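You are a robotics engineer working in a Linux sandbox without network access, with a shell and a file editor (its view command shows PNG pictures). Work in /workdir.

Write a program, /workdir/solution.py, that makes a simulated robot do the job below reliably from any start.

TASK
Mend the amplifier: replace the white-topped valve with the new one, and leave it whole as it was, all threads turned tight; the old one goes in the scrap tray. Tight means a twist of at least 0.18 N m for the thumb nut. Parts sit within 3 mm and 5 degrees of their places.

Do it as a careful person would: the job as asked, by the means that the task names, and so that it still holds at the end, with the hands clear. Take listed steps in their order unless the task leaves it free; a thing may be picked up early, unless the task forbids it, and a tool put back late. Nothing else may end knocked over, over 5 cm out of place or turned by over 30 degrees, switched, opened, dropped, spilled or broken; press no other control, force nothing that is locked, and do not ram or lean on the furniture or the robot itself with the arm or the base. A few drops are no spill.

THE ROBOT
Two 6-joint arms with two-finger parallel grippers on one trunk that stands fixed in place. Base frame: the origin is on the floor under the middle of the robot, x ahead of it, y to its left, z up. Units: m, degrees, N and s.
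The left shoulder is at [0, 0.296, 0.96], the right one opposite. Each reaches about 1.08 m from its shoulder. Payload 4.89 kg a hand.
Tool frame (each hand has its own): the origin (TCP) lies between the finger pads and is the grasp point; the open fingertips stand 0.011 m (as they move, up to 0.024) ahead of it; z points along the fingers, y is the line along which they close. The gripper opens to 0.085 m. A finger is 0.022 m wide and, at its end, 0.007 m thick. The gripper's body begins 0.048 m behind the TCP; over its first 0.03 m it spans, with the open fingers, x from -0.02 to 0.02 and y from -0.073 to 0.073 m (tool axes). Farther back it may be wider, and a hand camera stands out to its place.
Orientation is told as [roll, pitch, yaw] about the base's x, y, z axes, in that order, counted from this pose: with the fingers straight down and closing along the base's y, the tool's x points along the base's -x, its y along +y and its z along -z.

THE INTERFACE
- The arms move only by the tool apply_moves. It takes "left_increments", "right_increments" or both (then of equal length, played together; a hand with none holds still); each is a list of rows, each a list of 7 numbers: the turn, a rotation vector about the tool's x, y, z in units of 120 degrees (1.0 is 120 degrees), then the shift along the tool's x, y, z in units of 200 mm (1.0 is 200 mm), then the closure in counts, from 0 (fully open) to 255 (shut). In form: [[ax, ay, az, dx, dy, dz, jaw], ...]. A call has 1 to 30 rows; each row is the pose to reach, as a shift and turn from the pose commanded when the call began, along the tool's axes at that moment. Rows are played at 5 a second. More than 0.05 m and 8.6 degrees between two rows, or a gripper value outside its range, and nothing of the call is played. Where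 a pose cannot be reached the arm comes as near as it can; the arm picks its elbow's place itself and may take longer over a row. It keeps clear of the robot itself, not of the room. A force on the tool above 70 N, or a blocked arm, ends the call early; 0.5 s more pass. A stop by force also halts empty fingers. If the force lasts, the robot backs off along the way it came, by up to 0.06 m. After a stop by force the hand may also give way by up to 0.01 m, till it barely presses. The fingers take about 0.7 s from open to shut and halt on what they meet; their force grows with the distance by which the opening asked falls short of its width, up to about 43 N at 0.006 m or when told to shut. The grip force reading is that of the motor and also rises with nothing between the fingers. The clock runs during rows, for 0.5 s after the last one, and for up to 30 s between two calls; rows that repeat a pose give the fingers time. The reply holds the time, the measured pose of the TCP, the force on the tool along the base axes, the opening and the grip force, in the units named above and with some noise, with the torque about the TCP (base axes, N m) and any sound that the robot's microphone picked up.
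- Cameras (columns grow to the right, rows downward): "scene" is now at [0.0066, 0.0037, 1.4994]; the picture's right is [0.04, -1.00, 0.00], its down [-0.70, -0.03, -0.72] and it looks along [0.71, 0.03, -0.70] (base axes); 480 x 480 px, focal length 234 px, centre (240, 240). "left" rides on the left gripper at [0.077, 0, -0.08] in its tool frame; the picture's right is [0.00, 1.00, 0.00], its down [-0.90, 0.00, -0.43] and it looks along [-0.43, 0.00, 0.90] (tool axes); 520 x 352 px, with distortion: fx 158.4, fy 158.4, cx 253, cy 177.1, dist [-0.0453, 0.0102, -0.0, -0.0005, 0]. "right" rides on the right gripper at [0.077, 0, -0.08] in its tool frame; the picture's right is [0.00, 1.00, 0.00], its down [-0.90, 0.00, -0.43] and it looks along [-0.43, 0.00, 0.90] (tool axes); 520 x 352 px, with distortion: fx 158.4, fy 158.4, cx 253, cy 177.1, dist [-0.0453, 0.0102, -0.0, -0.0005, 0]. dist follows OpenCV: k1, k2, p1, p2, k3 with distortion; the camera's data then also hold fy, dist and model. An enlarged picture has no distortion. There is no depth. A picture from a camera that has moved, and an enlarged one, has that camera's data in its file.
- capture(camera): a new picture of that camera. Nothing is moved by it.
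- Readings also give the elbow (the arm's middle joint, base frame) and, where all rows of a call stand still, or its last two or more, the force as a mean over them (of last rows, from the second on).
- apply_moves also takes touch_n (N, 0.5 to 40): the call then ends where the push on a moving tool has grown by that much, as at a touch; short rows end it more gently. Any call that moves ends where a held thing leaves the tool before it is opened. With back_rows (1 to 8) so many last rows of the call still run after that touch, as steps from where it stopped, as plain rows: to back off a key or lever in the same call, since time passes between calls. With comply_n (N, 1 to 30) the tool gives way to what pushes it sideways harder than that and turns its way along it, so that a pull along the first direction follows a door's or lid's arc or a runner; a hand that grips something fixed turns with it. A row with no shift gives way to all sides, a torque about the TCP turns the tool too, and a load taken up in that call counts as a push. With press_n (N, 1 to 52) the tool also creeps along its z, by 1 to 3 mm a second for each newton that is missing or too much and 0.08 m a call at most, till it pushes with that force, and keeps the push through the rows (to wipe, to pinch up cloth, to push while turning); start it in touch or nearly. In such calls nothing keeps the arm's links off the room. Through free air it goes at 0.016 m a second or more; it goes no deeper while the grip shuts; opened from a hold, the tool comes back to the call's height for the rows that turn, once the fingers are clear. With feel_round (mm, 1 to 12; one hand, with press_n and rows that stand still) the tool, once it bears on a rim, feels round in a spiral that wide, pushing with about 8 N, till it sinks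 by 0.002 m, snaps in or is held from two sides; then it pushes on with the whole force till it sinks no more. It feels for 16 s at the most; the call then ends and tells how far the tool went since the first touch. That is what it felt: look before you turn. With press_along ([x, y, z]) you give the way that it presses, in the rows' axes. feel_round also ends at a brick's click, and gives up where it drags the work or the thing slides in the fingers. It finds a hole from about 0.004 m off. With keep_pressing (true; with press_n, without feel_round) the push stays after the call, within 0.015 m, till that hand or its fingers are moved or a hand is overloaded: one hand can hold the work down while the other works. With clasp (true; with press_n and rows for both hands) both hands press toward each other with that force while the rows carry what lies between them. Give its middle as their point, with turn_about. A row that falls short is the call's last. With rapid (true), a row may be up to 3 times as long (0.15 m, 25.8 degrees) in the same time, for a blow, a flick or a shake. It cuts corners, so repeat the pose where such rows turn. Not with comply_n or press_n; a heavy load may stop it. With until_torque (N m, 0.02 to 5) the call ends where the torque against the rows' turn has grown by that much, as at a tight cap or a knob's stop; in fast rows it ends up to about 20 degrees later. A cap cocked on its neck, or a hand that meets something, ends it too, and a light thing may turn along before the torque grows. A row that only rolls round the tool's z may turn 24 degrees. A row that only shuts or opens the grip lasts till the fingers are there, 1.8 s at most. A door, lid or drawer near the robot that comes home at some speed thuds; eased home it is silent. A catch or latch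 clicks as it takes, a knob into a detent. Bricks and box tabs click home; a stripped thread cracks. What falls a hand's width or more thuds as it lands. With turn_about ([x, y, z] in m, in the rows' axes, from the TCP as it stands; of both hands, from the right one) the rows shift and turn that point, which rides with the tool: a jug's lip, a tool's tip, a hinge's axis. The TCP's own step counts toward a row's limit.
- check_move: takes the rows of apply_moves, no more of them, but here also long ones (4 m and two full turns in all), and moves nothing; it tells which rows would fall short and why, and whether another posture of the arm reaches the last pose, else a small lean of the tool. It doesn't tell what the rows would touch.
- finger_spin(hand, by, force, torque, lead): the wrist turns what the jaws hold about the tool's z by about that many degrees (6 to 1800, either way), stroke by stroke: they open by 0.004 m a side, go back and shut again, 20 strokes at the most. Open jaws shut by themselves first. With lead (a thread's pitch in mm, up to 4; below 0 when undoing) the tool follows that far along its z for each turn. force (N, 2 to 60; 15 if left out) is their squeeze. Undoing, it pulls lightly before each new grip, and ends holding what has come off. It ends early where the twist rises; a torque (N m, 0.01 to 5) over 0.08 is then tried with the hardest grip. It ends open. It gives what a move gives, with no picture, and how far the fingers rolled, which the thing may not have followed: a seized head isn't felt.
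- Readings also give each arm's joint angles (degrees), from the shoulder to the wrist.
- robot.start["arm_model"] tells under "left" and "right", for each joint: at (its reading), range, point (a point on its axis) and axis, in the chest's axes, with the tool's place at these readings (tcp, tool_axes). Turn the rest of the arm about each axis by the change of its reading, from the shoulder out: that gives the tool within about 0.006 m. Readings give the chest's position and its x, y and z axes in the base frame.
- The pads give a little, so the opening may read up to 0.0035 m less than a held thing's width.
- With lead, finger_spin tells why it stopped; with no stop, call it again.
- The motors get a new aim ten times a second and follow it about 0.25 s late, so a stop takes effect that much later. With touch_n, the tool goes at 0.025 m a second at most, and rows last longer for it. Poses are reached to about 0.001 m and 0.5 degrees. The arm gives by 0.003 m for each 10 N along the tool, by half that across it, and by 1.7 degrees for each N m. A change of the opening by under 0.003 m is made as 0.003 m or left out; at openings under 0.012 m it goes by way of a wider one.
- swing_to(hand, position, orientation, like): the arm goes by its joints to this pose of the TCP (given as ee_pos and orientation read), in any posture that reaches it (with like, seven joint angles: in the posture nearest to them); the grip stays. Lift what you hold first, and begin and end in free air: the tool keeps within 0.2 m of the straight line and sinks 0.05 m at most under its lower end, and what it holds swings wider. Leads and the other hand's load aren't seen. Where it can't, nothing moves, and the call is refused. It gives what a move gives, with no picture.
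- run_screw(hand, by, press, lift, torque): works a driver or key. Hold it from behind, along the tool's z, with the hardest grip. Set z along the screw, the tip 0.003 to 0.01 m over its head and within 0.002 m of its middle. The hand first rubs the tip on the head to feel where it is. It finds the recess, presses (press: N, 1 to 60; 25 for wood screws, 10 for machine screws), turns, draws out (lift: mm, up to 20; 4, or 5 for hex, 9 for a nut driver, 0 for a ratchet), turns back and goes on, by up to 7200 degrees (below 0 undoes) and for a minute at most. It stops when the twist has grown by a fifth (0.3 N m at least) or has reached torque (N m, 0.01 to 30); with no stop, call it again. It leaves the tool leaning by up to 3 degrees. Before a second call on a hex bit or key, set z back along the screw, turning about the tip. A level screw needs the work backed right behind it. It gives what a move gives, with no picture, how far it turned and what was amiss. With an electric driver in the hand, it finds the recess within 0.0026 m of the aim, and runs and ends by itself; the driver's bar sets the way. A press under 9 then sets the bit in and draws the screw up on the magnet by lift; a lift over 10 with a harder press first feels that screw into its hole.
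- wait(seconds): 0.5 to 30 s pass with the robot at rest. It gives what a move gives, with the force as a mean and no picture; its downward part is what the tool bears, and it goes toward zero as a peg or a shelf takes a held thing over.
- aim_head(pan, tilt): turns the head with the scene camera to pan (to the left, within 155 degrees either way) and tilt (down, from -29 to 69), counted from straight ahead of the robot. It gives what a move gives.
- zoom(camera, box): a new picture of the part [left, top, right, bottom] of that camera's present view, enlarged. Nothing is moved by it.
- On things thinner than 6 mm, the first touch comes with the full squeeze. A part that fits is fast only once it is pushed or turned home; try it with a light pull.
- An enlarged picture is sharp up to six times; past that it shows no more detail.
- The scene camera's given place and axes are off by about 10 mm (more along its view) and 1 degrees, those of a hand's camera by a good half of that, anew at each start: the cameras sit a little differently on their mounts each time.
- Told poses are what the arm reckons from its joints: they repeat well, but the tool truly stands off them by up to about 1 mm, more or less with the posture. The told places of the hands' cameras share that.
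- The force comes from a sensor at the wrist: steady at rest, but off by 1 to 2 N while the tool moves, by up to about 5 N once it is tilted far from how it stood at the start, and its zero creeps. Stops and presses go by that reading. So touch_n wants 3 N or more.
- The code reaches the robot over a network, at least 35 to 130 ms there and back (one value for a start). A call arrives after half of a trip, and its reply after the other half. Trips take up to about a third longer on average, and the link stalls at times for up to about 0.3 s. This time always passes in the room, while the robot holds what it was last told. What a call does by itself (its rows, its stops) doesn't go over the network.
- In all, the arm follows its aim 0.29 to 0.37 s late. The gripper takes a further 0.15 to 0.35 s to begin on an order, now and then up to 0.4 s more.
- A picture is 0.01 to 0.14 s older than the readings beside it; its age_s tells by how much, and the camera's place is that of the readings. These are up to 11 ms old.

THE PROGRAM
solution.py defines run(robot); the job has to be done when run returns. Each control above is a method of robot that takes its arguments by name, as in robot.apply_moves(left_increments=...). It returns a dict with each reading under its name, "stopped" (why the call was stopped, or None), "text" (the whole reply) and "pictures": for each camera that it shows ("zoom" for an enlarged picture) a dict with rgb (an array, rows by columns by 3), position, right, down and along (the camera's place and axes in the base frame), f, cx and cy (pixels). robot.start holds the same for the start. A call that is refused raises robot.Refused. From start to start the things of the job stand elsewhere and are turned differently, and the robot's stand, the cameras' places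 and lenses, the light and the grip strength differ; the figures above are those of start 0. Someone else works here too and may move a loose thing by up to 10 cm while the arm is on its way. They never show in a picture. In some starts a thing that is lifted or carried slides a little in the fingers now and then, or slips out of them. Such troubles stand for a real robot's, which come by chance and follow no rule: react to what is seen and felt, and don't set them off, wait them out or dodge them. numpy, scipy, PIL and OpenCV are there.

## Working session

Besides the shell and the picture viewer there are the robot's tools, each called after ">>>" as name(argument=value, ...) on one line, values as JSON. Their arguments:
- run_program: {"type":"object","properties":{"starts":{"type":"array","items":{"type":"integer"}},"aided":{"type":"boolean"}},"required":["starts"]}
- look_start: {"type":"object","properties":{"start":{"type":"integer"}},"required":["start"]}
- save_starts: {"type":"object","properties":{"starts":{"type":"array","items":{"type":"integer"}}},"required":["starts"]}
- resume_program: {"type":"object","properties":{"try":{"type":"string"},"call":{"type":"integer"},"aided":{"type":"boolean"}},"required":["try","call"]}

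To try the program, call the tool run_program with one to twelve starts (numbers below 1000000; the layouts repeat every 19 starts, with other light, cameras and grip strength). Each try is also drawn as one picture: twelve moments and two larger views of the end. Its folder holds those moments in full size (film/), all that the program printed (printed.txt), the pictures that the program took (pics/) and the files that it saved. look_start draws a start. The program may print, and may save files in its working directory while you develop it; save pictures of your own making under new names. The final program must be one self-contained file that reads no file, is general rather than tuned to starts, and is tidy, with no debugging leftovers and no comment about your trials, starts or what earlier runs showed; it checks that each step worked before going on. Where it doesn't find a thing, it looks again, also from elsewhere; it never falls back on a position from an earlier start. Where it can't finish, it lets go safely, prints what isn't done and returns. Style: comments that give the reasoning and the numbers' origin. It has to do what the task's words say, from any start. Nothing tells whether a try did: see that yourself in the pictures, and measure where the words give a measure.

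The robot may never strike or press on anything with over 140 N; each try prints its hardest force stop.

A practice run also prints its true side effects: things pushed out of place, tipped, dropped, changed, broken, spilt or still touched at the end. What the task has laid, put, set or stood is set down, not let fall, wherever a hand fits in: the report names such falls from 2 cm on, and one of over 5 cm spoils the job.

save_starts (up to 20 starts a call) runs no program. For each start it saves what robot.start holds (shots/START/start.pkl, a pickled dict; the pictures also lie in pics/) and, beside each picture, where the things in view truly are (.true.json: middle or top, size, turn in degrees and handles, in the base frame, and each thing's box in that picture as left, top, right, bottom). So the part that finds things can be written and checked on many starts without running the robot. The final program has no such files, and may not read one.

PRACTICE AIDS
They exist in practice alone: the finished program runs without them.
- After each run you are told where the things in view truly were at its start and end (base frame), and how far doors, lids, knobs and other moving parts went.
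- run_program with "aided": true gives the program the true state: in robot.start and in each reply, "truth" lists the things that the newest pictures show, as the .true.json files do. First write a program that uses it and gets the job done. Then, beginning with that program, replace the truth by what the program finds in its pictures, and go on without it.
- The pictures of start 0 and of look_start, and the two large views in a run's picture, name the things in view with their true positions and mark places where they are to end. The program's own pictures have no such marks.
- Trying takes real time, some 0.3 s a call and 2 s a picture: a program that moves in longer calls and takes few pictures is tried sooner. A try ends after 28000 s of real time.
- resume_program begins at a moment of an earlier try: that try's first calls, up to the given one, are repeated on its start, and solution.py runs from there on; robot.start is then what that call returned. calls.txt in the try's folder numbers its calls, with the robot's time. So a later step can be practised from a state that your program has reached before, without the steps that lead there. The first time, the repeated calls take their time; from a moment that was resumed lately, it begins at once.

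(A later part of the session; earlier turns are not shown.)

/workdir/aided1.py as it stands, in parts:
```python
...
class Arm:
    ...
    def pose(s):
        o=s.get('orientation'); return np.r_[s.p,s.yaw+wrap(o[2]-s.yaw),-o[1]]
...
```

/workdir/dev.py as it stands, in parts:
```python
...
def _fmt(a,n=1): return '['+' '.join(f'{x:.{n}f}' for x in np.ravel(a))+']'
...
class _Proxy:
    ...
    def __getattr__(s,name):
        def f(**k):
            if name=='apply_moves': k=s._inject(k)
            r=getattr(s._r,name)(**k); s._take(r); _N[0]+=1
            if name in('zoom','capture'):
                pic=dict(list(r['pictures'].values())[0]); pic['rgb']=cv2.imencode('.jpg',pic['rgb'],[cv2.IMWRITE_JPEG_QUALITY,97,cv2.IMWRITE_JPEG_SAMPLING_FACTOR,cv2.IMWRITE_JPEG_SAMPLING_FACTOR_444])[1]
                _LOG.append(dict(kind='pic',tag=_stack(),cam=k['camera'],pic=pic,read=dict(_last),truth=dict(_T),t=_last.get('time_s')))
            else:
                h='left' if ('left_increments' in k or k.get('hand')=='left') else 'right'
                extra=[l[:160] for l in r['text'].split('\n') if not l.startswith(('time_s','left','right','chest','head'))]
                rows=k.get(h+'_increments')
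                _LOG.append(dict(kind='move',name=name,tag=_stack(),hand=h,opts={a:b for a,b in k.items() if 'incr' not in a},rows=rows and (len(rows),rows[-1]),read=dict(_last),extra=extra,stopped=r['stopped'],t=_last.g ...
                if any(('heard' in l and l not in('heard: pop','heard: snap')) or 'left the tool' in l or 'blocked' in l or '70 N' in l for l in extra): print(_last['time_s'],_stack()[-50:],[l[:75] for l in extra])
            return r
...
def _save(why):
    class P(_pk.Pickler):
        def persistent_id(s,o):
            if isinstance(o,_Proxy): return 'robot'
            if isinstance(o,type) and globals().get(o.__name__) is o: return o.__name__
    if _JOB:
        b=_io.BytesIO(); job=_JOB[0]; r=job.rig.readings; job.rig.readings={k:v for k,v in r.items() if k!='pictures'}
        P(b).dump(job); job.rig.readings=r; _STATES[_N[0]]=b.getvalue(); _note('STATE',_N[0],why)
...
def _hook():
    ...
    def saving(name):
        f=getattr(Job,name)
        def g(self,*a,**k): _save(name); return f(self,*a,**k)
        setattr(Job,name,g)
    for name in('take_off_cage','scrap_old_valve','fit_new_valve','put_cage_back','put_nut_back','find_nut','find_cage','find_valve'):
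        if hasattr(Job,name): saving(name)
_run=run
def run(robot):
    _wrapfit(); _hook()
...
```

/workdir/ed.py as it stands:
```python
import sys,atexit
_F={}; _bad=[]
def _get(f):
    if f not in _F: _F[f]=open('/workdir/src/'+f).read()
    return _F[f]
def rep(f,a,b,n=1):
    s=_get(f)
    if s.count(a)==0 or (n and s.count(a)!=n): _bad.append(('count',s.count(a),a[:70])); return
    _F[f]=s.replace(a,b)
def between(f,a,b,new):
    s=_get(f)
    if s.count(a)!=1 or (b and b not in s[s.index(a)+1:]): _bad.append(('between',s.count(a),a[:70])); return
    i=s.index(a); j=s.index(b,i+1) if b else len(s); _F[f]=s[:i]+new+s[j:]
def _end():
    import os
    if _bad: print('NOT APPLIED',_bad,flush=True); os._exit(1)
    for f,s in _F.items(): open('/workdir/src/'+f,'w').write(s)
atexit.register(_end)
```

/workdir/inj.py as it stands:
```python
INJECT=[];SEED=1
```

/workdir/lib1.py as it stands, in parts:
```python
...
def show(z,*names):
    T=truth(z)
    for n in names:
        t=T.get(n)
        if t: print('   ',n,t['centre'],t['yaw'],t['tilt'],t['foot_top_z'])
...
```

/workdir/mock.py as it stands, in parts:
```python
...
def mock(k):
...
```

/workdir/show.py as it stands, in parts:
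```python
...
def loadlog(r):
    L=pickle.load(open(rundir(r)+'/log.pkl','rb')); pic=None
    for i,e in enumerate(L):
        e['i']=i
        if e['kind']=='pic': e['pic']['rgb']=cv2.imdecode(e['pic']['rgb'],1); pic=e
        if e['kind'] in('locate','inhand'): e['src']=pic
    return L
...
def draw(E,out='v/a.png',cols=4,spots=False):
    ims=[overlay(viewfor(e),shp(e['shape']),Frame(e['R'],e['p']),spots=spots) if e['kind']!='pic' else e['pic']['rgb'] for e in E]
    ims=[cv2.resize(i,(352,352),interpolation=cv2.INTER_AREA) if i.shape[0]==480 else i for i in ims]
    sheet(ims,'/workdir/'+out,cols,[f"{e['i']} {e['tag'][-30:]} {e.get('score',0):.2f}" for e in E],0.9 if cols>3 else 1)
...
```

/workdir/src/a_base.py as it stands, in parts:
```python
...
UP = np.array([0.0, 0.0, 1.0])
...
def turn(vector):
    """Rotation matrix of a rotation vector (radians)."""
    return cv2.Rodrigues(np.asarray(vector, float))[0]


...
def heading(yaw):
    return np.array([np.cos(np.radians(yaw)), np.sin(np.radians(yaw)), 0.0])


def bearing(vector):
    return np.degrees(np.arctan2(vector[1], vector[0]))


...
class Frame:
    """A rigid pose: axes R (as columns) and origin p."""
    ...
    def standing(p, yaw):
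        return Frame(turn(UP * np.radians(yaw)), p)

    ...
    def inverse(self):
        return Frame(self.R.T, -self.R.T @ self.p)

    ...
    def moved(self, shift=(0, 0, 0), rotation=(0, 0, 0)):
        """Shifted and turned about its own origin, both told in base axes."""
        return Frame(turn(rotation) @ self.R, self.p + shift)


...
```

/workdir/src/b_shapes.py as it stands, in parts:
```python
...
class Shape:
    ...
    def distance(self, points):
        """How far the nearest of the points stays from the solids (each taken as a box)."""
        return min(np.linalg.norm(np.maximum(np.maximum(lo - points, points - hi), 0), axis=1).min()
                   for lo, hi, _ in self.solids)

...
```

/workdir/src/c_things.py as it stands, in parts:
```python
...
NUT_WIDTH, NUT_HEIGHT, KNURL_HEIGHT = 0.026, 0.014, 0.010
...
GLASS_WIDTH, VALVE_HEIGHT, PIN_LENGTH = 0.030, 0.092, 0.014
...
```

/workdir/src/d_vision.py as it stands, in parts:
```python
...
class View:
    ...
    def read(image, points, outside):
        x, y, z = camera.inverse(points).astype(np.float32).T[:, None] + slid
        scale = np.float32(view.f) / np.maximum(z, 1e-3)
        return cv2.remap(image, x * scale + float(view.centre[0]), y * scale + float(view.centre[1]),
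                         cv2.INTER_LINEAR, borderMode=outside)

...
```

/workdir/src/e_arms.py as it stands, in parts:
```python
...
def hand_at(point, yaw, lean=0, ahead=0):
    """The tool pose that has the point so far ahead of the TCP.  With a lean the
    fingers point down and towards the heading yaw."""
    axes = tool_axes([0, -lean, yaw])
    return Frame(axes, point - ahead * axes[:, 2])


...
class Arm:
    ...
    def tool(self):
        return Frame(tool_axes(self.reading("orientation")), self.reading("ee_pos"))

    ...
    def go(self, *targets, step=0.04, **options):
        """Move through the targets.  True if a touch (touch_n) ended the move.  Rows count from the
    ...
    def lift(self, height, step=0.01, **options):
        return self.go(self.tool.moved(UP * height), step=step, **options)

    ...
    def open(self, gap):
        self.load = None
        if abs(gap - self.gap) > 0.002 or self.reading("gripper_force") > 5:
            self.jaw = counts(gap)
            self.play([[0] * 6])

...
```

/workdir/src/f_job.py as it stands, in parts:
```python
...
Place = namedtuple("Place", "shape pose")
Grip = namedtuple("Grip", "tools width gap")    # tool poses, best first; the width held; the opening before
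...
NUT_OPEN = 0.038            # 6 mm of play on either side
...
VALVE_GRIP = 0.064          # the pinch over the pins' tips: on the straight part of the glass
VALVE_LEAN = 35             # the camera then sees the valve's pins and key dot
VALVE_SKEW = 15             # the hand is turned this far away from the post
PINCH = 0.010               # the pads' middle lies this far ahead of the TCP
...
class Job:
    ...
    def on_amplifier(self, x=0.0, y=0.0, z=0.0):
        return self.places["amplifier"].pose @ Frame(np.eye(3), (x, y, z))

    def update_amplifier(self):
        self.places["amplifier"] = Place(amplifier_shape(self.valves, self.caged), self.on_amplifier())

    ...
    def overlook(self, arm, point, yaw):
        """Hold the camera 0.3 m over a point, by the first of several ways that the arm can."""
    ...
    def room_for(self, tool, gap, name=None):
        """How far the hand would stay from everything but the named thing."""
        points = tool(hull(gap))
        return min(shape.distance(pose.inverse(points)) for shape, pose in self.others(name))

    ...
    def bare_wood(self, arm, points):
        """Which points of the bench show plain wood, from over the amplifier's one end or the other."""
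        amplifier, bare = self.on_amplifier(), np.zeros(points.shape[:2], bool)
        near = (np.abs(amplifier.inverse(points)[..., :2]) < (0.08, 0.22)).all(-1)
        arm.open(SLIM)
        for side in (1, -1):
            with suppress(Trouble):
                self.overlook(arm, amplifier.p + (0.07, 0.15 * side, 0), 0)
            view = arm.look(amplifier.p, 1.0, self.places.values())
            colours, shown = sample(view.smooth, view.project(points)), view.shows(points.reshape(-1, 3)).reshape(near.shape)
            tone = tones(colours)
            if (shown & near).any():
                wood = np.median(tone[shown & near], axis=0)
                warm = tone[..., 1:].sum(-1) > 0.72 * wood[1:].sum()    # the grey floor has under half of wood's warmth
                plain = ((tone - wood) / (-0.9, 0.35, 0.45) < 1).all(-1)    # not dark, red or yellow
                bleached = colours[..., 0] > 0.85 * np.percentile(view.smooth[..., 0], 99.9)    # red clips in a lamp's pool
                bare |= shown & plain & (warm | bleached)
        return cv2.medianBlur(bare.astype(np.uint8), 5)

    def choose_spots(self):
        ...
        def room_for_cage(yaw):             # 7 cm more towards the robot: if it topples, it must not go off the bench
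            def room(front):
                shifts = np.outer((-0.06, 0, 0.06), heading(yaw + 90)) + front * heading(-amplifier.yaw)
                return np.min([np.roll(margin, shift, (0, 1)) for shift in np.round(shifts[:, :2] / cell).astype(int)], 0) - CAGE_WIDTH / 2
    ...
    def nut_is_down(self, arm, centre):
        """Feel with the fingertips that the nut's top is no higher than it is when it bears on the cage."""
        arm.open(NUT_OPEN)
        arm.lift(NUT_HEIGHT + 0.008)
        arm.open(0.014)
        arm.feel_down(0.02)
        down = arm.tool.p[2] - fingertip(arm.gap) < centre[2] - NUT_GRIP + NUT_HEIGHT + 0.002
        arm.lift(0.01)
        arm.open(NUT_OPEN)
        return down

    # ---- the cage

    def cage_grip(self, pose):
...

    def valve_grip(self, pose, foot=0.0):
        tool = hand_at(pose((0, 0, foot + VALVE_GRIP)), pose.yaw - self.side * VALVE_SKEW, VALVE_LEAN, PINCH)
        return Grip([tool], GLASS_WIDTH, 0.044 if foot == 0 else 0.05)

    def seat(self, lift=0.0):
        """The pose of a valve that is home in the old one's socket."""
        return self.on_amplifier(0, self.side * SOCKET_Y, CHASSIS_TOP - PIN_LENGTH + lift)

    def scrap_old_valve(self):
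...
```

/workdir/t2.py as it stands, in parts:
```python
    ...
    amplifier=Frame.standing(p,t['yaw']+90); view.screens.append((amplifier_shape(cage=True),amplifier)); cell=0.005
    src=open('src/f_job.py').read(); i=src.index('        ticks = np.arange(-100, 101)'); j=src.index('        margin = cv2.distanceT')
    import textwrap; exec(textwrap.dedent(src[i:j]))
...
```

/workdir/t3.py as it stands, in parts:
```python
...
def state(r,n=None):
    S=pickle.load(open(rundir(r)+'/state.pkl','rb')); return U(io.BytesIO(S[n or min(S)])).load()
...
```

```bash
cd /workdir && cat > p1.py <<'E'
from ed import *
f='f_job.py'
rep(f,'''        for side in (1, -1):
            with suppress(Trouble):
                self.overlook(arm, amplifier.p + (0.07, 0.15 * side, 0), 0)
''','''        ahead = Frame.standing(amplifier.p, bearing(amplifier.p))
        for side in (1, -1):
            with suppress(Trouble):
                self.overlook(arm, ahead((0.07, 0.15 * side, 0)), ahead.yaw)
''')
rep(f,'front * heading(-amplifier.yaw)','front * heading(bearing(amplifier.p) - amplifier.yaw)')
rep(f,'''        arm.open(NUT_OPEN)
        arm.lift(NUT_HEIGHT + 0.008)
''','''        arm.open(NUT_OPEN)
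        round_nut = arm.tool
        arm.lift(NUT_HEIGHT + 0.01)
''')
rep(f,'''        arm.lift(0.01)
        arm.open(NUT_OPEN)
        return down
''','''        arm.lift(0.01)
        arm.open(NUT_OPEN)
        if not down:
            arm.go(round_nut, step=0.005)
        return down
''')
rep(f,'''        tool = hand_at(pose((0, 0, foot + VALVE_GRIP)), pose.yaw - self.side * VALVE_SKEW, VALVE_LEAN, PINCH)
        return Grip([tool], GLASS_WIDTH, 0.044 if foot == 0 else 0.05)
''','''        tools = [hand_at(pose((0, 0, foot + VALVE_GRIP)), pose.yaw - self.side * skew, VALVE_LEAN, PINCH) for skew in VALVE_SKEWS]
        return Grip(tools, GLASS_WIDTH, 0.05 if foot else 0.044)
''')
rep(f,'VALVE_SKEW = 15             # the hand is turned this far away from the post','VALVE_SKEWS = 15, 25, 5, 35 # the hand is turned this far away from the post, best first')
E
python3 p1.py && cat > t7.py <<'E'
exec(open('/workdir/mock.py').read())
job=mock(1); job.caged=False; job.valves=[-1]; job.update_amplifier()
for t in job.valve_grip(job.seat()).tools: print(round(1000*job.room_for(t,0.044),1),round(1000*job.room_for(t,0.03),1))
E
python3 t7.py; python3 - <<'E'
s=open('/workdir/dev.py').read()
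s=s.replace('''        def g(self,*a,**k): _save(name); return f(self,*a,**k)''','''        def g(self,*a,**k):
            for step,thing in globals().get('SHIFT',[]):
                if step==name and (step,thing) not in _T:
                    _T[step,thing]=dict(); rng=np.random.default_rng(int(1e4*abs(self.on_amplifier().p.sum()))+len(thing)); sh,po=self.places[thing]
                    d=heading(rng.uniform(0,360))*rng.uniform(.05,.09); self.places[thing]=Place(sh,po.moved(d,UP*rng.uniform(-.2,.2))); print('SHIFT',thing,_fmt(d*1000,0)); _T[step,thing]=dict(name='x')
            _save(name); return f(self,*a,**k)''')
s=s.replace("truth=dict(_T)","truth={a:b for a,b in _T.items() if isinstance(a,str)}")
open('/workdir/dev.py','w').write(s)
E
echo "INJECT=['put_cage_back carry_cage','put_nut_back carry_nut','take_off_cage carry_cage'];SEED=2;SHIFT=[('scrap_old_valve','tray'),('fit_new_valve','new valve')]" > inj.py; python3 build.py inj.py dev.py
```

```text
3.1 7.5
4.8 10.5
0.0 1.0
5.1 10.2
1875 lines
```

```bash
cd /workdir && cat > p1.py <<'E'
from ed import *
f='f_job.py'
between(f,'    def valve_grip(self, pose, foot=0.0):','    def seat(self','''    def valve_grip(self, pose, foot=0.0):
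        """From the side of its key dot, turned away from the post: by 15 degrees, or by more
        if it stands in its holder (foot) with something beside it."""
        skews, gap = ((15, 25, 35), 0.05) if foot else ((15,), 0.044)
        point = pose((0, 0, foot + VALVE_GRIP))
        return Grip([hand_at(point, pose.yaw - self.side * skew, VALVE_LEAN, PINCH) for skew in skews], GLASS_WIDTH, gap)

''')
rep(f,'VALVE_SKEWS = 15, 25, 5, 35 # the hand is turned this far away from the post, best first\n','')
E
python3 p1.py && python3 build.py inj.py dev.py
```

```text
1877 lines
```

>>> run_program(starts=[61,62,59,60,64,50,51,52], aided=true)

```text
start 61: the program ran to its end; ended at 314 s after 156 calls; force stops 0; side effects: none; picture: runs/045_start61/film.png
truly, at the start (base frame, m): guitar amplifier middle [0.65, 0.373, 0.926], turned -49.0 degrees; valve cage middle [0.634, 0.359, 0.948], turned -49.0 degrees; brown output valve middle [0.663, 0.327, 0.934], turned -49.0 degrees; new valve middle [0.497, 0.485, 0.904], turned -47.0 degrees; thumb nut middle [0.634, 0.359, 0.998], turned -49.0 degrees; white-topped valve middle [0.606, 0.392, 0.937], turned -49.0 degrees; scrap top [0.283, 0.646, 0.854], turned -35.0 degrees
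truly, at the end (base frame, m): guitar amplifier middle [0.65, 0.373, 0.926], turned -49.0 degrees; valve cage middle [0.848, 0.173, 0.893], turned -34.0 degrees; brown output valve middle [0.663, 0.327, 0.934], turned -49.0 degrees; new valve middle [0.497, 0.485, 0.904], turned -47.0 degrees; thumb nut middle [0.785, 0.094, 0.857], turned -161.0 degrees; white-topped valve middle [0.282, 0.646, 0.87], turned -36.0 degrees; scrap top [0.283, 0.646, 0.854], turned -35.0 degrees; valve holder middle [0.497, 0.485, 0.861], turned -47.0 degrees
truly, parts that move: a string tuning key turns from -3600 (shut) to 1080 (open) degrees: 0 at the start, 0 to 0 on the way, 0 at the end; tuner power key slides from 0 (shut) to 2 (open) mm: -0 at the start, -0 to -0 on the way, -0 at the end; d string tuning key turns from -3600 (shut) to 1080 (open) degrees: 0 at the start, 0 to 0 on the way, 0 at the end; low e string tuning key turns from -3600 (shut) to 1080 (open) degrees: 0 at the start, 0 to 0 on the way, 0 at the end
SHIFT tray [-13 -55 0]
SHIFT new valve [67 -2 0]
GAVE UP Trouble('the new valve could not be gripped') ['run:1765', 'g:1866', 'fit_new_valve:1717', 'pick:1107']
Stopped, because the new valve could not be gripped. Not done: fit the new valve; put the cage back; put the nut back and tighten it.
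time 313.6

start 62: the program ran to its end; ended at 580 s after 297 calls; force stops 0; side effects: none; picture: runs/045_start62/film.png
truly, at the start (base frame, m): guitar amplifier middle [0.651, -0.058, 0.926], turned -77.0 degrees; valve cage middle [0.63, -0.063, 0.948], turned -77.0 degrees; brown output valve middle [0.64, -0.105, 0.934], turned -77.0 degrees; new valve middle [0.601, 0.135, 0.904], turned -114.0 degrees; thumb nut middle [0.63, -0.063, 0.998], turned -77.0 degrees; white-topped valve middle [0.62, -0.021, 0.937], turned -77.0 degrees; scrap top [0.623, 0.297, 0.854], turned -71.0 degrees; valve holder middle [0.601, 0.135, 0.861], turned -114.0 degrees
truly, at the end (base frame, m): guitar amplifier middle [0.65, -0.058, 0.926], turned -77.0 degrees; valve cage middle [0.63, -0.063, 0.948], turned 103.0 degrees; brown output valve middle [0.64, -0.105, 0.934], turned -77.0 degrees; new valve middle [0.62, -0.021, 0.937], turned -77.0 degrees; thumb nut middle [0.63, -0.063, 0.998], turned -103.0 degrees; white-topped valve middle [0.622, 0.296, 0.87], turned 108.0 degrees; scrap top [0.623, 0.297, 0.854], turned -71.0 degrees; scrap tray middle [0.623, 0.297, 0.865], turned -71.0 degrees
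truly, parts that move: a string tuning key turns from -3600 (shut) to 1080 (open) degrees: 0 at the start, 0 to 0 on the way, 0 at the end; d string tuning key turns from -3600 (shut) to 1080 (open) degrees: 0 at the start, 0 to 0 on the way, 0 at the end; tuner power key slides from 0 (shut) to 2 (open) mm: -0 at the start, -0 to -0 on the way, -0 at the end; low e string tuning key turns from -3600 (shut) to 1080 (open) degrees: 0 at the start, 0 to 0 on the way, 0 at the end
SHIFT tray [89 -12 0]
SHIFT new valve [-55 1 0]
306.2 put_cage_back/seat_cage/carry_cage ['stopped in row 6 (right hand): the held thing left the tool; the commanded ']
INJECT put_nut_back carry_nut 13 of 30
424.6 put_nut_back/start_nut/carry_nut/carry ['heard: thud']
The amplifier is mended.
time 580.3

start 59: the program ran to its end; ended at 521 s after 247 calls; force stops 0; side effects: none; picture: runs/045_start59/film.png
truly, at the start (base frame, m): guitar amplifier middle [0.637, -0.14, 0.926], turned -78.0 degrees; valve cage middle [0.617, -0.145, 0.948], turned -78.0 degrees; brown output valve middle [0.626, -0.187, 0.934], turned -78.0 degrees; new valve middle [0.78, 0.091, 0.904], turned -94.0 degrees; thumb nut middle [0.617, -0.145, 0.998], turned -78.0 degrees; white-topped valve middle [0.608, -0.103, 0.937], turned -78.0 degrees; scrap top [0.677, 0.293, 0.854], turned -120.0 degrees; scrap tray middle [0.677, 0.293, 0.865], turned -120.0 degrees
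truly, at the end (base frame, m): guitar amplifier middle [0.637, -0.14, 0.926], turned -78.0 degrees; valve cage middle [0.617, -0.144, 0.948], turned -78.0 degrees; brown output valve middle [0.626, -0.187, 0.934], turned -78.0 degrees; new valve middle [0.607, -0.103, 0.937], turned -78.0 degrees; thumb nut middle [0.617, -0.145, 0.998], turned -84.0 degrees; white-topped valve middle [0.682, 0.292, 0.87], turned 59.0 degrees; scrap top [0.677, 0.293, 0.854], turned -120.0 degrees
truly, parts that move: tuner power key slides from 0 (shut) to 2 (open) mm: -0 at the start, -0 to -0 on the way, -0 at the end; low e string tuning key turns from -3600 (shut) to 1080 (open) degrees: 0 at the start, 0 to 0 on the way, 0 at the end; a string tuning key turns from -3600 (shut) to 1080 (open) degrees: 0 at the start, 0 to 0 on the way, 0 at the end; d string tuning key turns from -3600 (shut) to 1080 (open) degrees: 0 at the start, 0 to 0 on the way, 0 at the end
INJECT take_off_cage carry_cage 1 of 24
SHIFT tray [-12 58 0]
SHIFT new valve [-22 -82 0]
The amplifier is mended.
time 521.2

start 60: the program ran to its end; ended at 391 s after 184 calls; force stops 0; side effects: none; picture: runs/045_start60/film.png
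truly, at the start (base frame, m): guitar amplifier middle [0.678, -0.069, 0.926], turned -114.0 degrees; valve cage middle [0.659, -0.061, 0.948], turned -114.0 degrees; brown output valve middle [0.642, -0.1, 0.934], turned -114.0 degrees; new valve middle [0.667, 0.138, 0.904], turned -82.0 degrees; thumb nut middle [0.659, -0.061, 0.998], turned -114.0 degrees; white-topped valve middle [0.676, -0.021, 0.937], turned -114.0 degrees; scrap top [0.746, 0.277, 0.854], turned -78.0 degrees
truly, at the end (base frame, m): guitar amplifier middle [0.678, -0.069, 0.926], turned -114.0 degrees; valve cage middle [0.691, -0.191, 0.943], turned -114.0 degrees; brown output valve middle [0.642, -0.1, 0.934], turned -114.0 degrees; new valve middle [0.676, -0.021, 0.937], turned -114.0 degrees; thumb nut middle [0.626, -0.286, 0.857], turned 88.0 degrees; white-topped valve middle [0.75, 0.28, 0.87], turned 101.0 degrees; scrap top [0.746, 0.277, 0.854], turned -78.0 degrees
truly, parts that move: d string tuning key turns from -3600 (shut) to 1080 (open) degrees: 0 at the start, 0 to 0 on the way, 0 at the end; tuner power key slides from 0 (shut) to 2 (open) mm: -0 at the start, -0 to -0 on the way, -0 at the end; a string tuning key turns from -3600 (shut) to 1080 (open) degrees: 0 at the start, 0 to 0 on the way, 0 at the end; low e string tuning key turns from -3600 (shut) to 1080 (open) degrees: 0 at the start, 0 to 0 on the way, 0 at the end
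SHIFT tray [-61 -26 0]
SHIFT new valve [-50 -21 0]
INJECT put_cage_back carry_cage 12 of 21
319.0 put_cage_back/seat_cage/carry_cage ['heard: thud']
GAVE UP Trouble('the cage is not to be seen') ['run:1765', 'g:1866', 'put_cage_back:1602', 'g:1866', 'find_cage:1593']
Stopped, because the cage is not to be seen. Not done: put the cage back; put the nut back and tighten it.
time 390.8

start 64: the program ran to its end; ended at 359 s after 175 calls; force stops 0; side effects: none; picture: runs/045_start64/film.png
truly, at the start (base frame, m): guitar amplifier middle [0.731, -0.193, 0.926], turned -120.0 degrees; valve cage middle [0.713, -0.182, 0.948], turned -120.0 degrees; brown output valve middle [0.692, -0.22, 0.934], turned -120.0 degrees; new valve middle [0.801, 0.091, 0.904], turned -100.0 degrees; thumb nut middle [0.713, -0.182, 0.998], turned -120.0 degrees; white-topped valve middle [0.735, -0.145, 0.937], turned -120.0 degrees; scrap top [0.762, 0.239, 0.854], turned -63.0 degrees
truly, at the end (base frame, m): guitar amplifier middle [0.731, -0.193, 0.926], turned -120.0 degrees; valve cage middle [0.755, -0.273, 0.946], turned -120.0 degrees; brown output valve middle [0.692, -0.22, 0.934], turned -120.0 degrees; new valve middle [0.734, -0.145, 0.937], turned -120.0 degrees; thumb nut middle [0.675, -0.414, 0.857], turned 56.0 degrees; white-topped valve middle [0.765, 0.241, 0.87], turned 117.0 degrees; scrap top [0.762, 0.239, 0.854], turned -63.0 degrees
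truly, parts that move: tuner power key slides from 0 (shut) to 2 (open) mm: -0 at the start, -0 to -0 on the way, -0 at the end; low e string tuning key turns from -3600 (shut) to 1080 (open) degrees: 0 at the start, 0 to 0 on the way, 0 at the end; a string tuning key turns from -3600 (shut) to 1080 (open) degrees: 0 at the start, 0 to 0 on the way, 0 at the end; d string tuning key turns from -3600 (shut) to 1080 (open) degrees: 0 at the start, 0 to 0 on the way, 0 at the end
SHIFT tray [32 47 0]
SHIFT new valve [-35 -39 0]
INJECT put_cage_back carry_cage 16 of 21
GAVE UP Trouble('the cage is not to be seen') ['run:1765', 'g:1866', 'put_cage_back:1602', 'g:1866', 'find_cage:1593']
Stopped, because the cage is not to be seen. Not done: put the cage back; put the nut back and tighten it.
time 359.0

start 50: the program ran to its end; ended at 295 s after 153 calls; force stops 0; side effects: none; picture: runs/045_start50/film.png
truly, at the start (base frame, m): guitar amplifier middle [0.45, -0.125, 0.926], turned -89.0 degrees; valve cage middle [0.429, -0.125, 0.948], turned -89.0 degrees; brown output valve middle [0.43, -0.168, 0.934], turned -89.0 degrees; new valve middle [0.493, 0.102, 0.904], turned -116.0 degrees; thumb nut middle [0.429, -0.125, 0.998], turned -89.0 degrees; white-topped valve middle [0.428, -0.082, 0.937], turned -89.0 degrees; scrap top [0.5, 0.325, 0.854], turned -98.0 degrees; valve holder middle [0.493, 0.102, 0.861], turned -116.0 degrees; scrap tray middle [0.5, 0.325, 0.865], turned -98.0 degrees
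truly, at the end (base frame, m): guitar amplifier middle [0.45, -0.125, 0.926], turned -89.0 degrees; valve cage middle [0.515, -0.424, 0.893], turned -89.0 degrees; brown output valve middle [0.43, -0.168, 0.934], turned -89.0 degrees; new valve middle [0.493, 0.102, 0.904], turned -116.0 degrees; thumb nut middle [0.411, -0.346, 0.857], turned 113.0 degrees; white-topped valve middle [0.504, 0.327, 0.87], turned -99.0 degrees; scrap top [0.5, 0.325, 0.854], turned -98.0 degrees; scrap tray middle [0.5, 0.325, 0.865], turned -98.0 degrees
truly, parts that move: tuner power key slides from 0 (shut) to 2 (open) mm: -0 at the start, -0 to -0 on the way, -0 at the end; d string tuning key turns from -3600 (shut) to 1080 (open) degrees: 0 at the start, 0 to 0 on the way, 0 at the end; a string tuning key turns from -3600 (shut) to 1080 (open) degrees: 0 at the start, 0 to 0 on the way, 0 at the end; low e string tuning key turns from -3600 (shut) to 1080 (open) degrees: 0 at the start, 0 to 0 on the way, 0 at the end
SHIFT tray [39 38 0]
SHIFT new valve [55 -4 0]
GAVE UP Trouble('the new valve could not be gripped') ['run:1765', 'g:1866', 'fit_new_valve:1717', 'pick:1107']
Stopped, because the new valve could not be gripped. Not done: fit the new valve; put the cage back; put the nut back and tighten it.
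time 294.8

start 51: the program ran to its end; ended at 502 s after 260 calls; force stops 0; side effects: none; picture: runs/045_start51/film.png
truly, at the start (base frame, m): guitar amplifier middle [0.55, -0.242, 0.926], turned -93.0 degrees; valve cage middle [0.53, -0.241, 0.948], turned -93.0 degrees; brown output valve middle [0.527, -0.284, 0.934], turned -93.0 degrees; new valve middle [0.601, 0.086, 0.904], turned -115.0 degrees; thumb nut middle [0.53, -0.241, 0.998], turned -93.0 degrees; white-topped valve middle [0.532, -0.198, 0.937], turned -93.0 degrees; scrap top [0.585, 0.251, 0.854], turned -76.0 degrees; valve holder middle [0.601, 0.086, 0.861], turned -115.0 degrees
truly, at the end (base frame, m): guitar amplifier middle [0.55, -0.242, 0.926], turned -93.0 degrees; valve cage middle [0.53, -0.241, 0.948], turned -93.0 degrees; brown output valve middle [0.527, -0.284, 0.934], turned -93.0 degrees; new valve middle [0.532, -0.198, 0.937], turned -93.0 degrees; thumb nut middle [0.529, -0.241, 0.998], turned 63.0 degrees; white-topped valve middle [0.586, 0.253, 0.87], turned 103.0 degrees; scrap top [0.585, 0.251, 0.854], turned -76.0 degrees; scrap tray middle [0.585, 0.251, 0.865], turned -76.0 degrees
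truly, parts that move: tuner power key slides from 0 (shut) to 2 (open) mm: -0 at the start, -0 to -0 on the way, -0 at the end; a string tuning key turns from -3600 (shut) to 1080 (open) degrees: 0 at the start, 0 to 0 on the way, 0 at the end; low e string tuning key turns from -3600 (shut) to 1080 (open) degrees: 0 at the start, 0 to 0 on the way, 0 at the end; d string tuning key turns from -3600 (shut) to 1080 (open) degrees: 0 at the start, 0 to 0 on the way, 0 at the end
SHIFT tray [74 -24 0]
SHIFT new valve [-2 88 0]
INJECT put_nut_back carry_nut 10 of 30
351.8 put_nut_back/start_nut/carry_nut/carry ['heard: thud']
The amplifier is mended.
time 502.0

start 52: the program ran to its end; ended at 404 s after 214 calls; force stops 0; side effects: none; picture: runs/045_start52/film.png
truly, at the start (base frame, m): guitar amplifier middle [0.67, -0.139, 0.926], turned -105.0 degrees; valve cage middle [0.65, -0.134, 0.948], turned -105.0 degrees; brown output valve middle [0.639, -0.175, 0.934], turned -105.0 degrees; new valve middle [0.7, 0.148, 0.904], turned -67.0 degrees; thumb nut middle [0.65, -0.134, 0.998], turned -105.0 degrees; white-topped valve middle [0.661, -0.092, 0.937], turned -105.0 degrees; scrap top [0.702, 0.31, 0.854], turned -107.0 degrees
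truly, at the end (base frame, m): guitar amplifier middle [0.669, -0.137, 0.926], turned -106.0 degrees; valve cage middle [0.649, -0.131, 0.948], turned -107.0 degrees; brown output valve middle [0.637, -0.173, 0.934], turned -106.0 degrees; new valve middle [0.661, -0.09, 0.937], turned -106.0 degrees; thumb nut middle [0.625, -0.45, 0.857], turned 114.0 degrees; white-topped valve middle [0.71, 0.307, 0.87], turned 70.0 degrees; scrap top [0.702, 0.31, 0.854], turned -107.0 degrees
truly, parts that move: tuner power key slides from 0 (shut) to 2 (open) mm: -0 at the start, -0 to -0 on the way, -0 at the end; low e string tuning key turns from -3600 (shut) to 1080 (open) degrees: 0 at the start, 0 to 0 on the way, 0 at the end; a string tuning key turns from -3600 (shut) to 1080 (open) degrees: 0 at the start, 0 to 0 on the way, 0 at the end; d string tuning key turns from -3600 (shut) to 1080 (open) degrees: 0 at the start, 0 to 0 on the way, 0 at the end
SHIFT tray [35 -48 0]
SHIFT new valve [-82 -26 0]
INJECT put_nut_back carry_nut 15 of 30
392.0 put_nut_back/park_nut/carry_nut/carry ['the right wrist leant on something, up to 25 N', 'stops so far: 1', 'stopped in row 16 (right hand): the arm was blocked (hand on something outs']
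GAVE UP Trouble('the right arm was stopped: stopped in row 16 (right hand): the arm was blocked (hand on something outside); the commanded pose is now the measured one') ['put_nut_back:1434', 'park_nut:1384', 'carry_nut:1396', 'carry:1120', 'go:814']
396.1 let_go ['the right wrist leant on something, up to 109 N', 'hardest press of base, trunk or arm so far: 108 N', 'stops so far: 2', 'stopped in row 5 (right hand): the arm was blocked (hand on something outsi']
Stopped, because the right arm was stopped: stopped in row 16 (right hand): the arm was blocked (hand on something outside); the commanded pose is now the measured one. Not done: put the nut back and tighten it.
time 403.9
```

```bash
cd /workdir && python3 show.py 045_start52 all | sed -n '/put_nut_back/,$p' | tail -32 | cut -c1-210; python3 - <<'E'
from PIL import Image
import glob
f=sorted(glob.glob('/workdir/runs/045_start52/film/*'))
print(f[-3:]); im=Image.open('/workdir/runs/045_start52/film.png'); print(im.size)
im.crop((0,im.size[1]//2,im.size[0],im.size[1])).save('/workdir/v/a.png')
E
```

```text
240 336.6 put_nut_back/pick/watch/see LOC r r0.015 s=0.65 d[1.3 0.4 0.2] 0.0 tilt0.0 thumb nu err[1.3 1.2 0.2] 172.0 tt0
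241 337.6 pick r n1 [619.7 -412.1 926.4] [-0.1 0.1 -15.0] F[-0.2 0.3 0.5] Tz-0.03 g38.0/0   
242 340.3 pick r n10 [619.1 -413.1 877.0] [-0.1 0.0 -15.6] F[1.1 -0.4 -0.1] Tz-0.02 g38.0/0 {'touch_n': 5}  
244 340.3 put_nut_back/pick/see LOC r r0.008 s=0.70 d[0.1 0.2 0.1] 0.0 tilt0.0 thumb nu err[1.3 1.4 0.3] 172.0 tt0
245 341.3 pick r n1 [619.1 -412.2 875.9] [0.4 0.1 -15.0] F[1.2 -0.1 -0.3] Tz-0.02 g38.0/0   
246 342.7 pick r n1 [619.2 -412.3 875.8] [0.5 0.1 -15.0] F[1.3 -0.2 -0.2] Tz-0.01 g24.0/37   
247 349.2 start_nut/carry_nut/carry r n24 [616.4 -342.8 1033.8] [0.0 0.2 69.5] F[0.5 -0.2 -0.5] Tz-0.04 g16.8/0   
248 349.2 NOTE STATE 187 find_nut
249 350.7 find_nut r n1 [616.4 -342.8 1033.8] [0.0 0.2 69.5] F[0.3 -0.1 -0.4] Tz-0.04 g42.0/0   
250 353.8 find_nut/overlook/travel r n12 [588.3 -335.5 1100.4] [-0.2 0.0 -15.3] F[0.9 -0.4 -1.1] Tz-0.04 g42.0/0   
252 355.3 find_nut/overlook/travel r n4 [667.2 -213.7 1099.7] [-0.1 0.2 -15.3] F[0.3 0.0 -0.5] Tz-0.04 g42.0/0   
254 358.3 find_nut/overlook/travel r n7 [667.4 -454.8 1098.4] [0.0 0.2 -15.3] F[1.0 0.2 -0.4] Tz0.0 g42.0/0   
256 362.3 find_nut/look_round/travel r n8 [596.6 -347.0 1059.4] [-0.2 -0.2 48.0] F[0.7 0.2 0.0] Tz-0.04 g42.0/0   
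258 365.2 find_nut/look_round/travel r n11 [596.5 -347.1 1059.2] [0.1 -0.1 -32.5] F[0.5 0.0 -0.6] Tz-0.03 g42.0/0   
260 365.2 put_nut_back/find_nut LOC r rres s=0.79 d[2.6 -8.9 12.0] 60.1 tilt89.4 thumb nu err[5.0 -4.7 -0.4] -66.9 tt90
261 371.7 pick r n1 [596.6 -347.0 1059.5] [0.1 -0.1 -32.4] F[0.6 0.2 -0.4] Tz-0.05 g38.0/0   
262 374.6 pick/approach/travel r n11 [569.9 -317.3 929.2] [0.0 -29.9 -53.3] F[0.2 0.9 1.4] Tz-0.09 g38.0/0   
264 374.6 put_nut_back/pick/watch/see LOC r r0.015 s=0.67 d[0.9 -0.9 0.4] -0.0 tilt89.4 thumb nu err[5.9 -5.6 -0.0] -66.9 tt90
265 375.6 pick r n1 [574.4 -322.0 920.9] [0.1 -29.9 -53.2] F[0.8 1.4 1.5] Tz-0.14 g38.0/0   
266 378.4 pick r n11 [589.3 -343.3 876.9] [0.1 -29.9 -53.3] F[1.3 1.4 1.3] Tz-0.19 g38.0/0 {'touch_n': 5}  
268 378.4 put_nut_back/pick/see LOC r r0.008 s=0.74 d[0.1 -0.2 0.3] -0.0 tilt89.4 thumb nu err[6.1 -5.8 0.2] -66.9 tt90
269 379.4 pick r n1 [589.4 -342.3 876.7] [-0.4 -30.2 -52.5] F[0.7 1.3 1.3] Tz-0.15 g38.0/0   
270 381.5 pick r n1 [589.3 -342.4 877.7] [-0.4 -30.2 -52.5] F[1.1 1.5 0.7] Tz-0.18 g24.0/41   
271 388.2 park_nut/carry_nut/carry r n30 [609.8 -383.4 1034.0] [-0.1 35.2 52.0] F[1.5 0.2 -0.5] Tz-0.16 g24.0/41   
272 392.0 park_nut/carry_nut/carry r n16 [618.0 -398.8 919.9] [-0.5 59.3 89.5] F[1.6 1.2 1.1] Tz-0.27 g24.0/41  STOP 
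273 392.0 NOTE STATE 208 giveup
274 393.5 let_go l n4 [398.7 378.9 1271.7] [0.1 0.0 0.3] F[-1.0 -0.4 0.1] Tz-0.01 g44.0/0   
275 394.5 rest/travel l n2 [400.0 380.8 1220.1] [0.1 0.1 0.3] F[-1.1 0.2 0.2] Tz0.0 g44.0/0   
276 396.1 let_go r n9 [622.5 -399.3 919.0] [-3.8 59.0 86.5] F[1.2 0.8 1.3] Tz-0.26 g24.0/41 {'touch_n': 3.5} STOP 
277 397.3 let_go r n1 [622.7 -399.3 919.1] [-4.4 59.1 86.0] F[1.4 0.7 2.0] Tz-0.25 g38.0/0   
278 398.8 let_go r n4 [622.1 -354.8 942.9] [-4.0 58.8 86.5] F[1.2 0.4 1.7] Tz-0.25 g38.0/0   
279 403.9 rest/travel r n22 [401.1 -498.2 1221.5] [-0.5 0.3 -0.3] F[0.5 0.1 -0.6] Tz-0.07 g38.0/0   
['/workdir/runs/045_start52/film/09_288s.png', '/workdir/runs/045_start52/film/10_338s.png', '/workdir/runs/045_start52/film/11_404s.png']
(1280, 1000)
```

View /workdir/v/a.png

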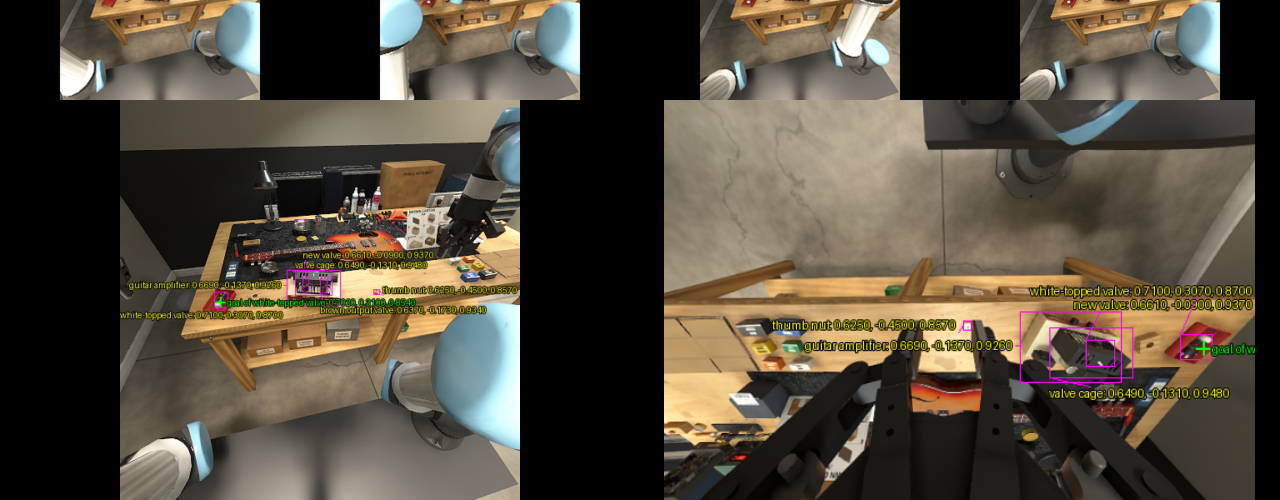

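```bash
cd /workdir && cat > t7.py <<'E'
exec(open('/workdir/t3.py').read().split("if __name__")[0])
job=state('045_start52',208); arm=job.rig.right
def piv(arm,joints):
    R,t,P,A=np.eye(3),np.zeros(3),[],[]
    for pivot,axis,angle in zip(arm.pivots,arm.axes,joints-arm.first_joints):
        P.append(R@pivot+t); A.append(R@axis); step=turn(axis*angle); R,t=R@step,t+R@(pivot-step@pivot)
    return np.array(P),np.array(A)
P,A=piv(arm,arm.joints); print(np.degrees(arm.joints)); print(arm.tool.inverse(P)); print(A@arm.tool.R); print(P)
sh,po=job.places['amplifier']
for p in P[2:]: print(sh.distance(po.inverse(p[None])))
for z in np.arange(-.1,-.36,-.03): print(round(z,2),round(sh.distance(po.inverse(arm.tool(np.array([[0,0,z]])))),3))
E
python3 t7.py; python3 - <<'E'
from PIL import Image
Image.open('/workdir/runs/045_start52/film/10_338s.png').save('/workdir/v/a.png')
E
```

```text
[  9.5  28.4 103.9 116.8 148.  -71.5]
[[ 0.0477  0.5579 -0.0029]
 [-0.0217  0.5807 -0.1199]
 [ 0.3477  0.358  -0.2281]
 [ 0.0952  0.0733 -0.1342]
 [ 0.0314  0.0943 -0.2419]
 [-0.0002 -0.0004 -0.1417]]
[[ 0.8599 -0.0045 -0.5105]
 [-0.5028  0.1661 -0.8483]
 [-0.5028  0.1661 -0.8483]
 [ 0.5028 -0.1661  0.8483]
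 [ 0.3153  0.949  -0.0011]
 [-0.0001  0.0011  1.    ]]
[[ 0.0599 -0.42    0.9599]
 [ 0.0372 -0.2839  0.9599]
 [ 0.2582 -0.3798  1.3338]
 [ 0.5441 -0.332   1.07  ]
 [ 0.5232 -0.2067  1.0699]
 [ 0.6182 -0.2768  0.9921]]
0.5180614618232483
0.1646192845048622
0.11204434383461893
0.07026241850325075
-0.1 0.088
-0.13 0.08
-0.16 0.056
-0.19 0.04
-0.22 0.041
-0.25 0.056
-0.28 0.071
-0.31 0.081
-0.34 0.099
```

View /workdir/v/a.png

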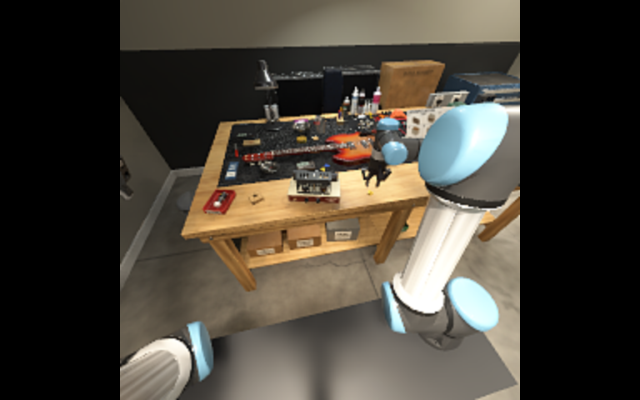

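```bash
cd /workdir && for r in 61 50; do python3 show.py 045_start$r see | sed -n '/STATE.*fit_new/,$p' | head -9 | cut -c1-210; done; for r in 60 64; do python3 show.py 045_start$r see | sed -n '/STATE.*find_cage/,$p' | head -9 | cut -c1-210; done
```

```text
147 227.3 NOTE STATE 117 fit_new_valve
151 233.9 fit_new_valve/pick/watch/see LOC l r0.015 s=0.15 d[-16.3 9.7 -0.7] 8.4 tilt0.0 new valv err[50.3 8.7 -7.0] 5.9 tt0
154 237.2 fit_new_valve/pick/watch/find_again/see LOC l r0.13 s=0.46 d[-62.9 21.9 0.1] -38.4 tilt0.0 new valv err[3.6 21.0 -6.2] -40.9 tt0
157 241.4 fit_new_valve/pick/watch/see LOC l r0.015 s=0.33 d[-3.0 -20.5 -0.3] -1.2 tilt0.0 new valv err[0.6 0.5 -6.5] -42.1 tt0
160 245.2 fit_new_valve/pick/watch/find_again/see LOC l r0.13 s=0.32 d[41.4 119.2 -0.0] -43.1 tilt0.0 new valv err[45.0 140.2 -6.2] -84.0 tt0
165 249.7 fit_new_valve/pick/watch/find_again LOC s r0.4 s=0.54 d[-4.4 -22.2 0.0] -139.7 tilt0.0 new valv err[-0.8 -1.2 -6.2] 179.5 tt0
168 263.3 fit_new_valve/pick/watch/find_again/see LOC l r0.04 s=0.48 d[0.4 1.5 -0.3] -89.2 tilt0.0 new valv err[-0.4 0.3 -6.5] 90.3 tt0
171 267.9 fit_new_valve/pick/watch/see LOC l r0.015 s=0.38 d[-0.2 0.9 0.2] -0.1 tilt0.0 new valv err[-0.6 1.2 -6.3] 90.2 tt0
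174 272.2 fit_new_valve/pick/watch/find_again/see LOC l r0.13 s=0.44 d[-0.7 -0.5 -0.1] -1.0 tilt0.0 new valv err[-1.1 -0.2 -6.6] 89.3 tt0
158 230.7 NOTE STATE 119 fit_new_valve
162 237.2 fit_new_valve/pick/watch/see LOC l r0.015 s=0.20 d[24.6 0.1 0.0] 7.8 tilt0.0 new valv err[80.5 -4.5 -6.5] 9.0 tt0
165 240.6 fit_new_valve/pick/watch/find_again/see LOC l r0.13 s=0.53 d[-55.8 -129.7 -0.7] 26.4 tilt0.0 guitar a err[64.1 93.0 0.7] 0.6 tt0
168 244.0 fit_new_valve/pick/watch/see LOC l r0.015 s=0.72 d[-9.4 2.8 0.0] -0.6 tilt0.0 guitar a err[54.6 95.8 0.7] -0.0 tt0
171 245.3 fit_new_valve/pick/watch/see LOC l r0.015 s=0.47 d[-1.4 1.9 -0.7] -2.0 tilt0.0 guitar a err[53.2 97.7 0.0] -2.1 tt0
177 251.9 fit_new_valve/pick/watch/see LOC l r0.015 s=0.80 d[17.8 -4.0 -0.0] 1.6 tilt0.0 guitar a err[71.0 93.6 0.0] -0.4 tt0
180 253.3 fit_new_valve/pick/watch/see LOC l r0.015 s=0.44 d[-16.2 0.4 -0.5] 4.2 tilt0.0 guitar a err[54.8 94.0 -0.5] 3.8 tt0
183 254.4 fit_new_valve/pick/watch/see LOC l r0.015 s=0.00 d[0.0 0.0 0.0] 0.0 tilt0.0 guitar a err[54.8 94.0 -0.5] 3.8 tt0
186 257.6 fit_new_valve/pick/watch/find_again/see LOC l r0.13 s=0.36 d[7.2 132.6 -0.2] -28.3 tilt0.0 new valv err[-2.0 -0.7 -8.6] 2.5 tt0
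217 319.0 NOTE STATE 163 find_cage
227 331.2 put_cage_back/find_cage LOC r rres s=0.45 d[-24.2 36.5 122.8] -23.9 tilt176.1 valve ca err[58.3 -31.2 29.8] 0.1 tt17
232 343.3 put_cage_back/find_cage LOC r rres s=0.49 d[-2.2 60.0 78.9] 0.6 tilt178.3 brown ou err[-67.0 -48.7 37.9] 24.6 tt0
237 367.4 put_cage_back/find_cage LOC r rres s=0.54 d[34.1 -9.8 73.3] 70.6 tilt152.6 new valv err[16.7 -49.7 32.3] 94.6 tt0
238 367.4 NOTE STATE 180 giveup
216 324.6 NOTE STATE 162 find_cage
226 337.3 put_cage_back/find_cage LOC r rres s=0.55 d[11.7 27.0 104.9] -30.1 tilt167.7 new valv err[-8.2 -10.7 64.2] -0.1 tt0
227 337.3 NOTE STATE 171 giveup
```

```bash
cd /workdir && python3 - <<'E'
exec(open('/workdir/show.py').read().split("if __name__")[0])
A=loadlog('045_start61'); B=loadlog('045_start50'); C=loadlog('045_start60'); D=loadlog('045_start64')
def pics(L,tag): return [e for e in L if e['kind']=='pic' and tag in e['tag']]
draw([A[154],A[157],B[165],B[168],B[186],pics(C,'look_round')[0],pics(C,'look_round')[1],*pics(D,'look_round')[:2]],cols=3)
E
python3 -c "
from PIL import Image
im=Image.open('/workdir/v/a.png'); im.resize((int(im.size[0]*.8),int(im.size[1]*.8))).save('/workdir/v/a.png')"
```

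```text
(no output)
```

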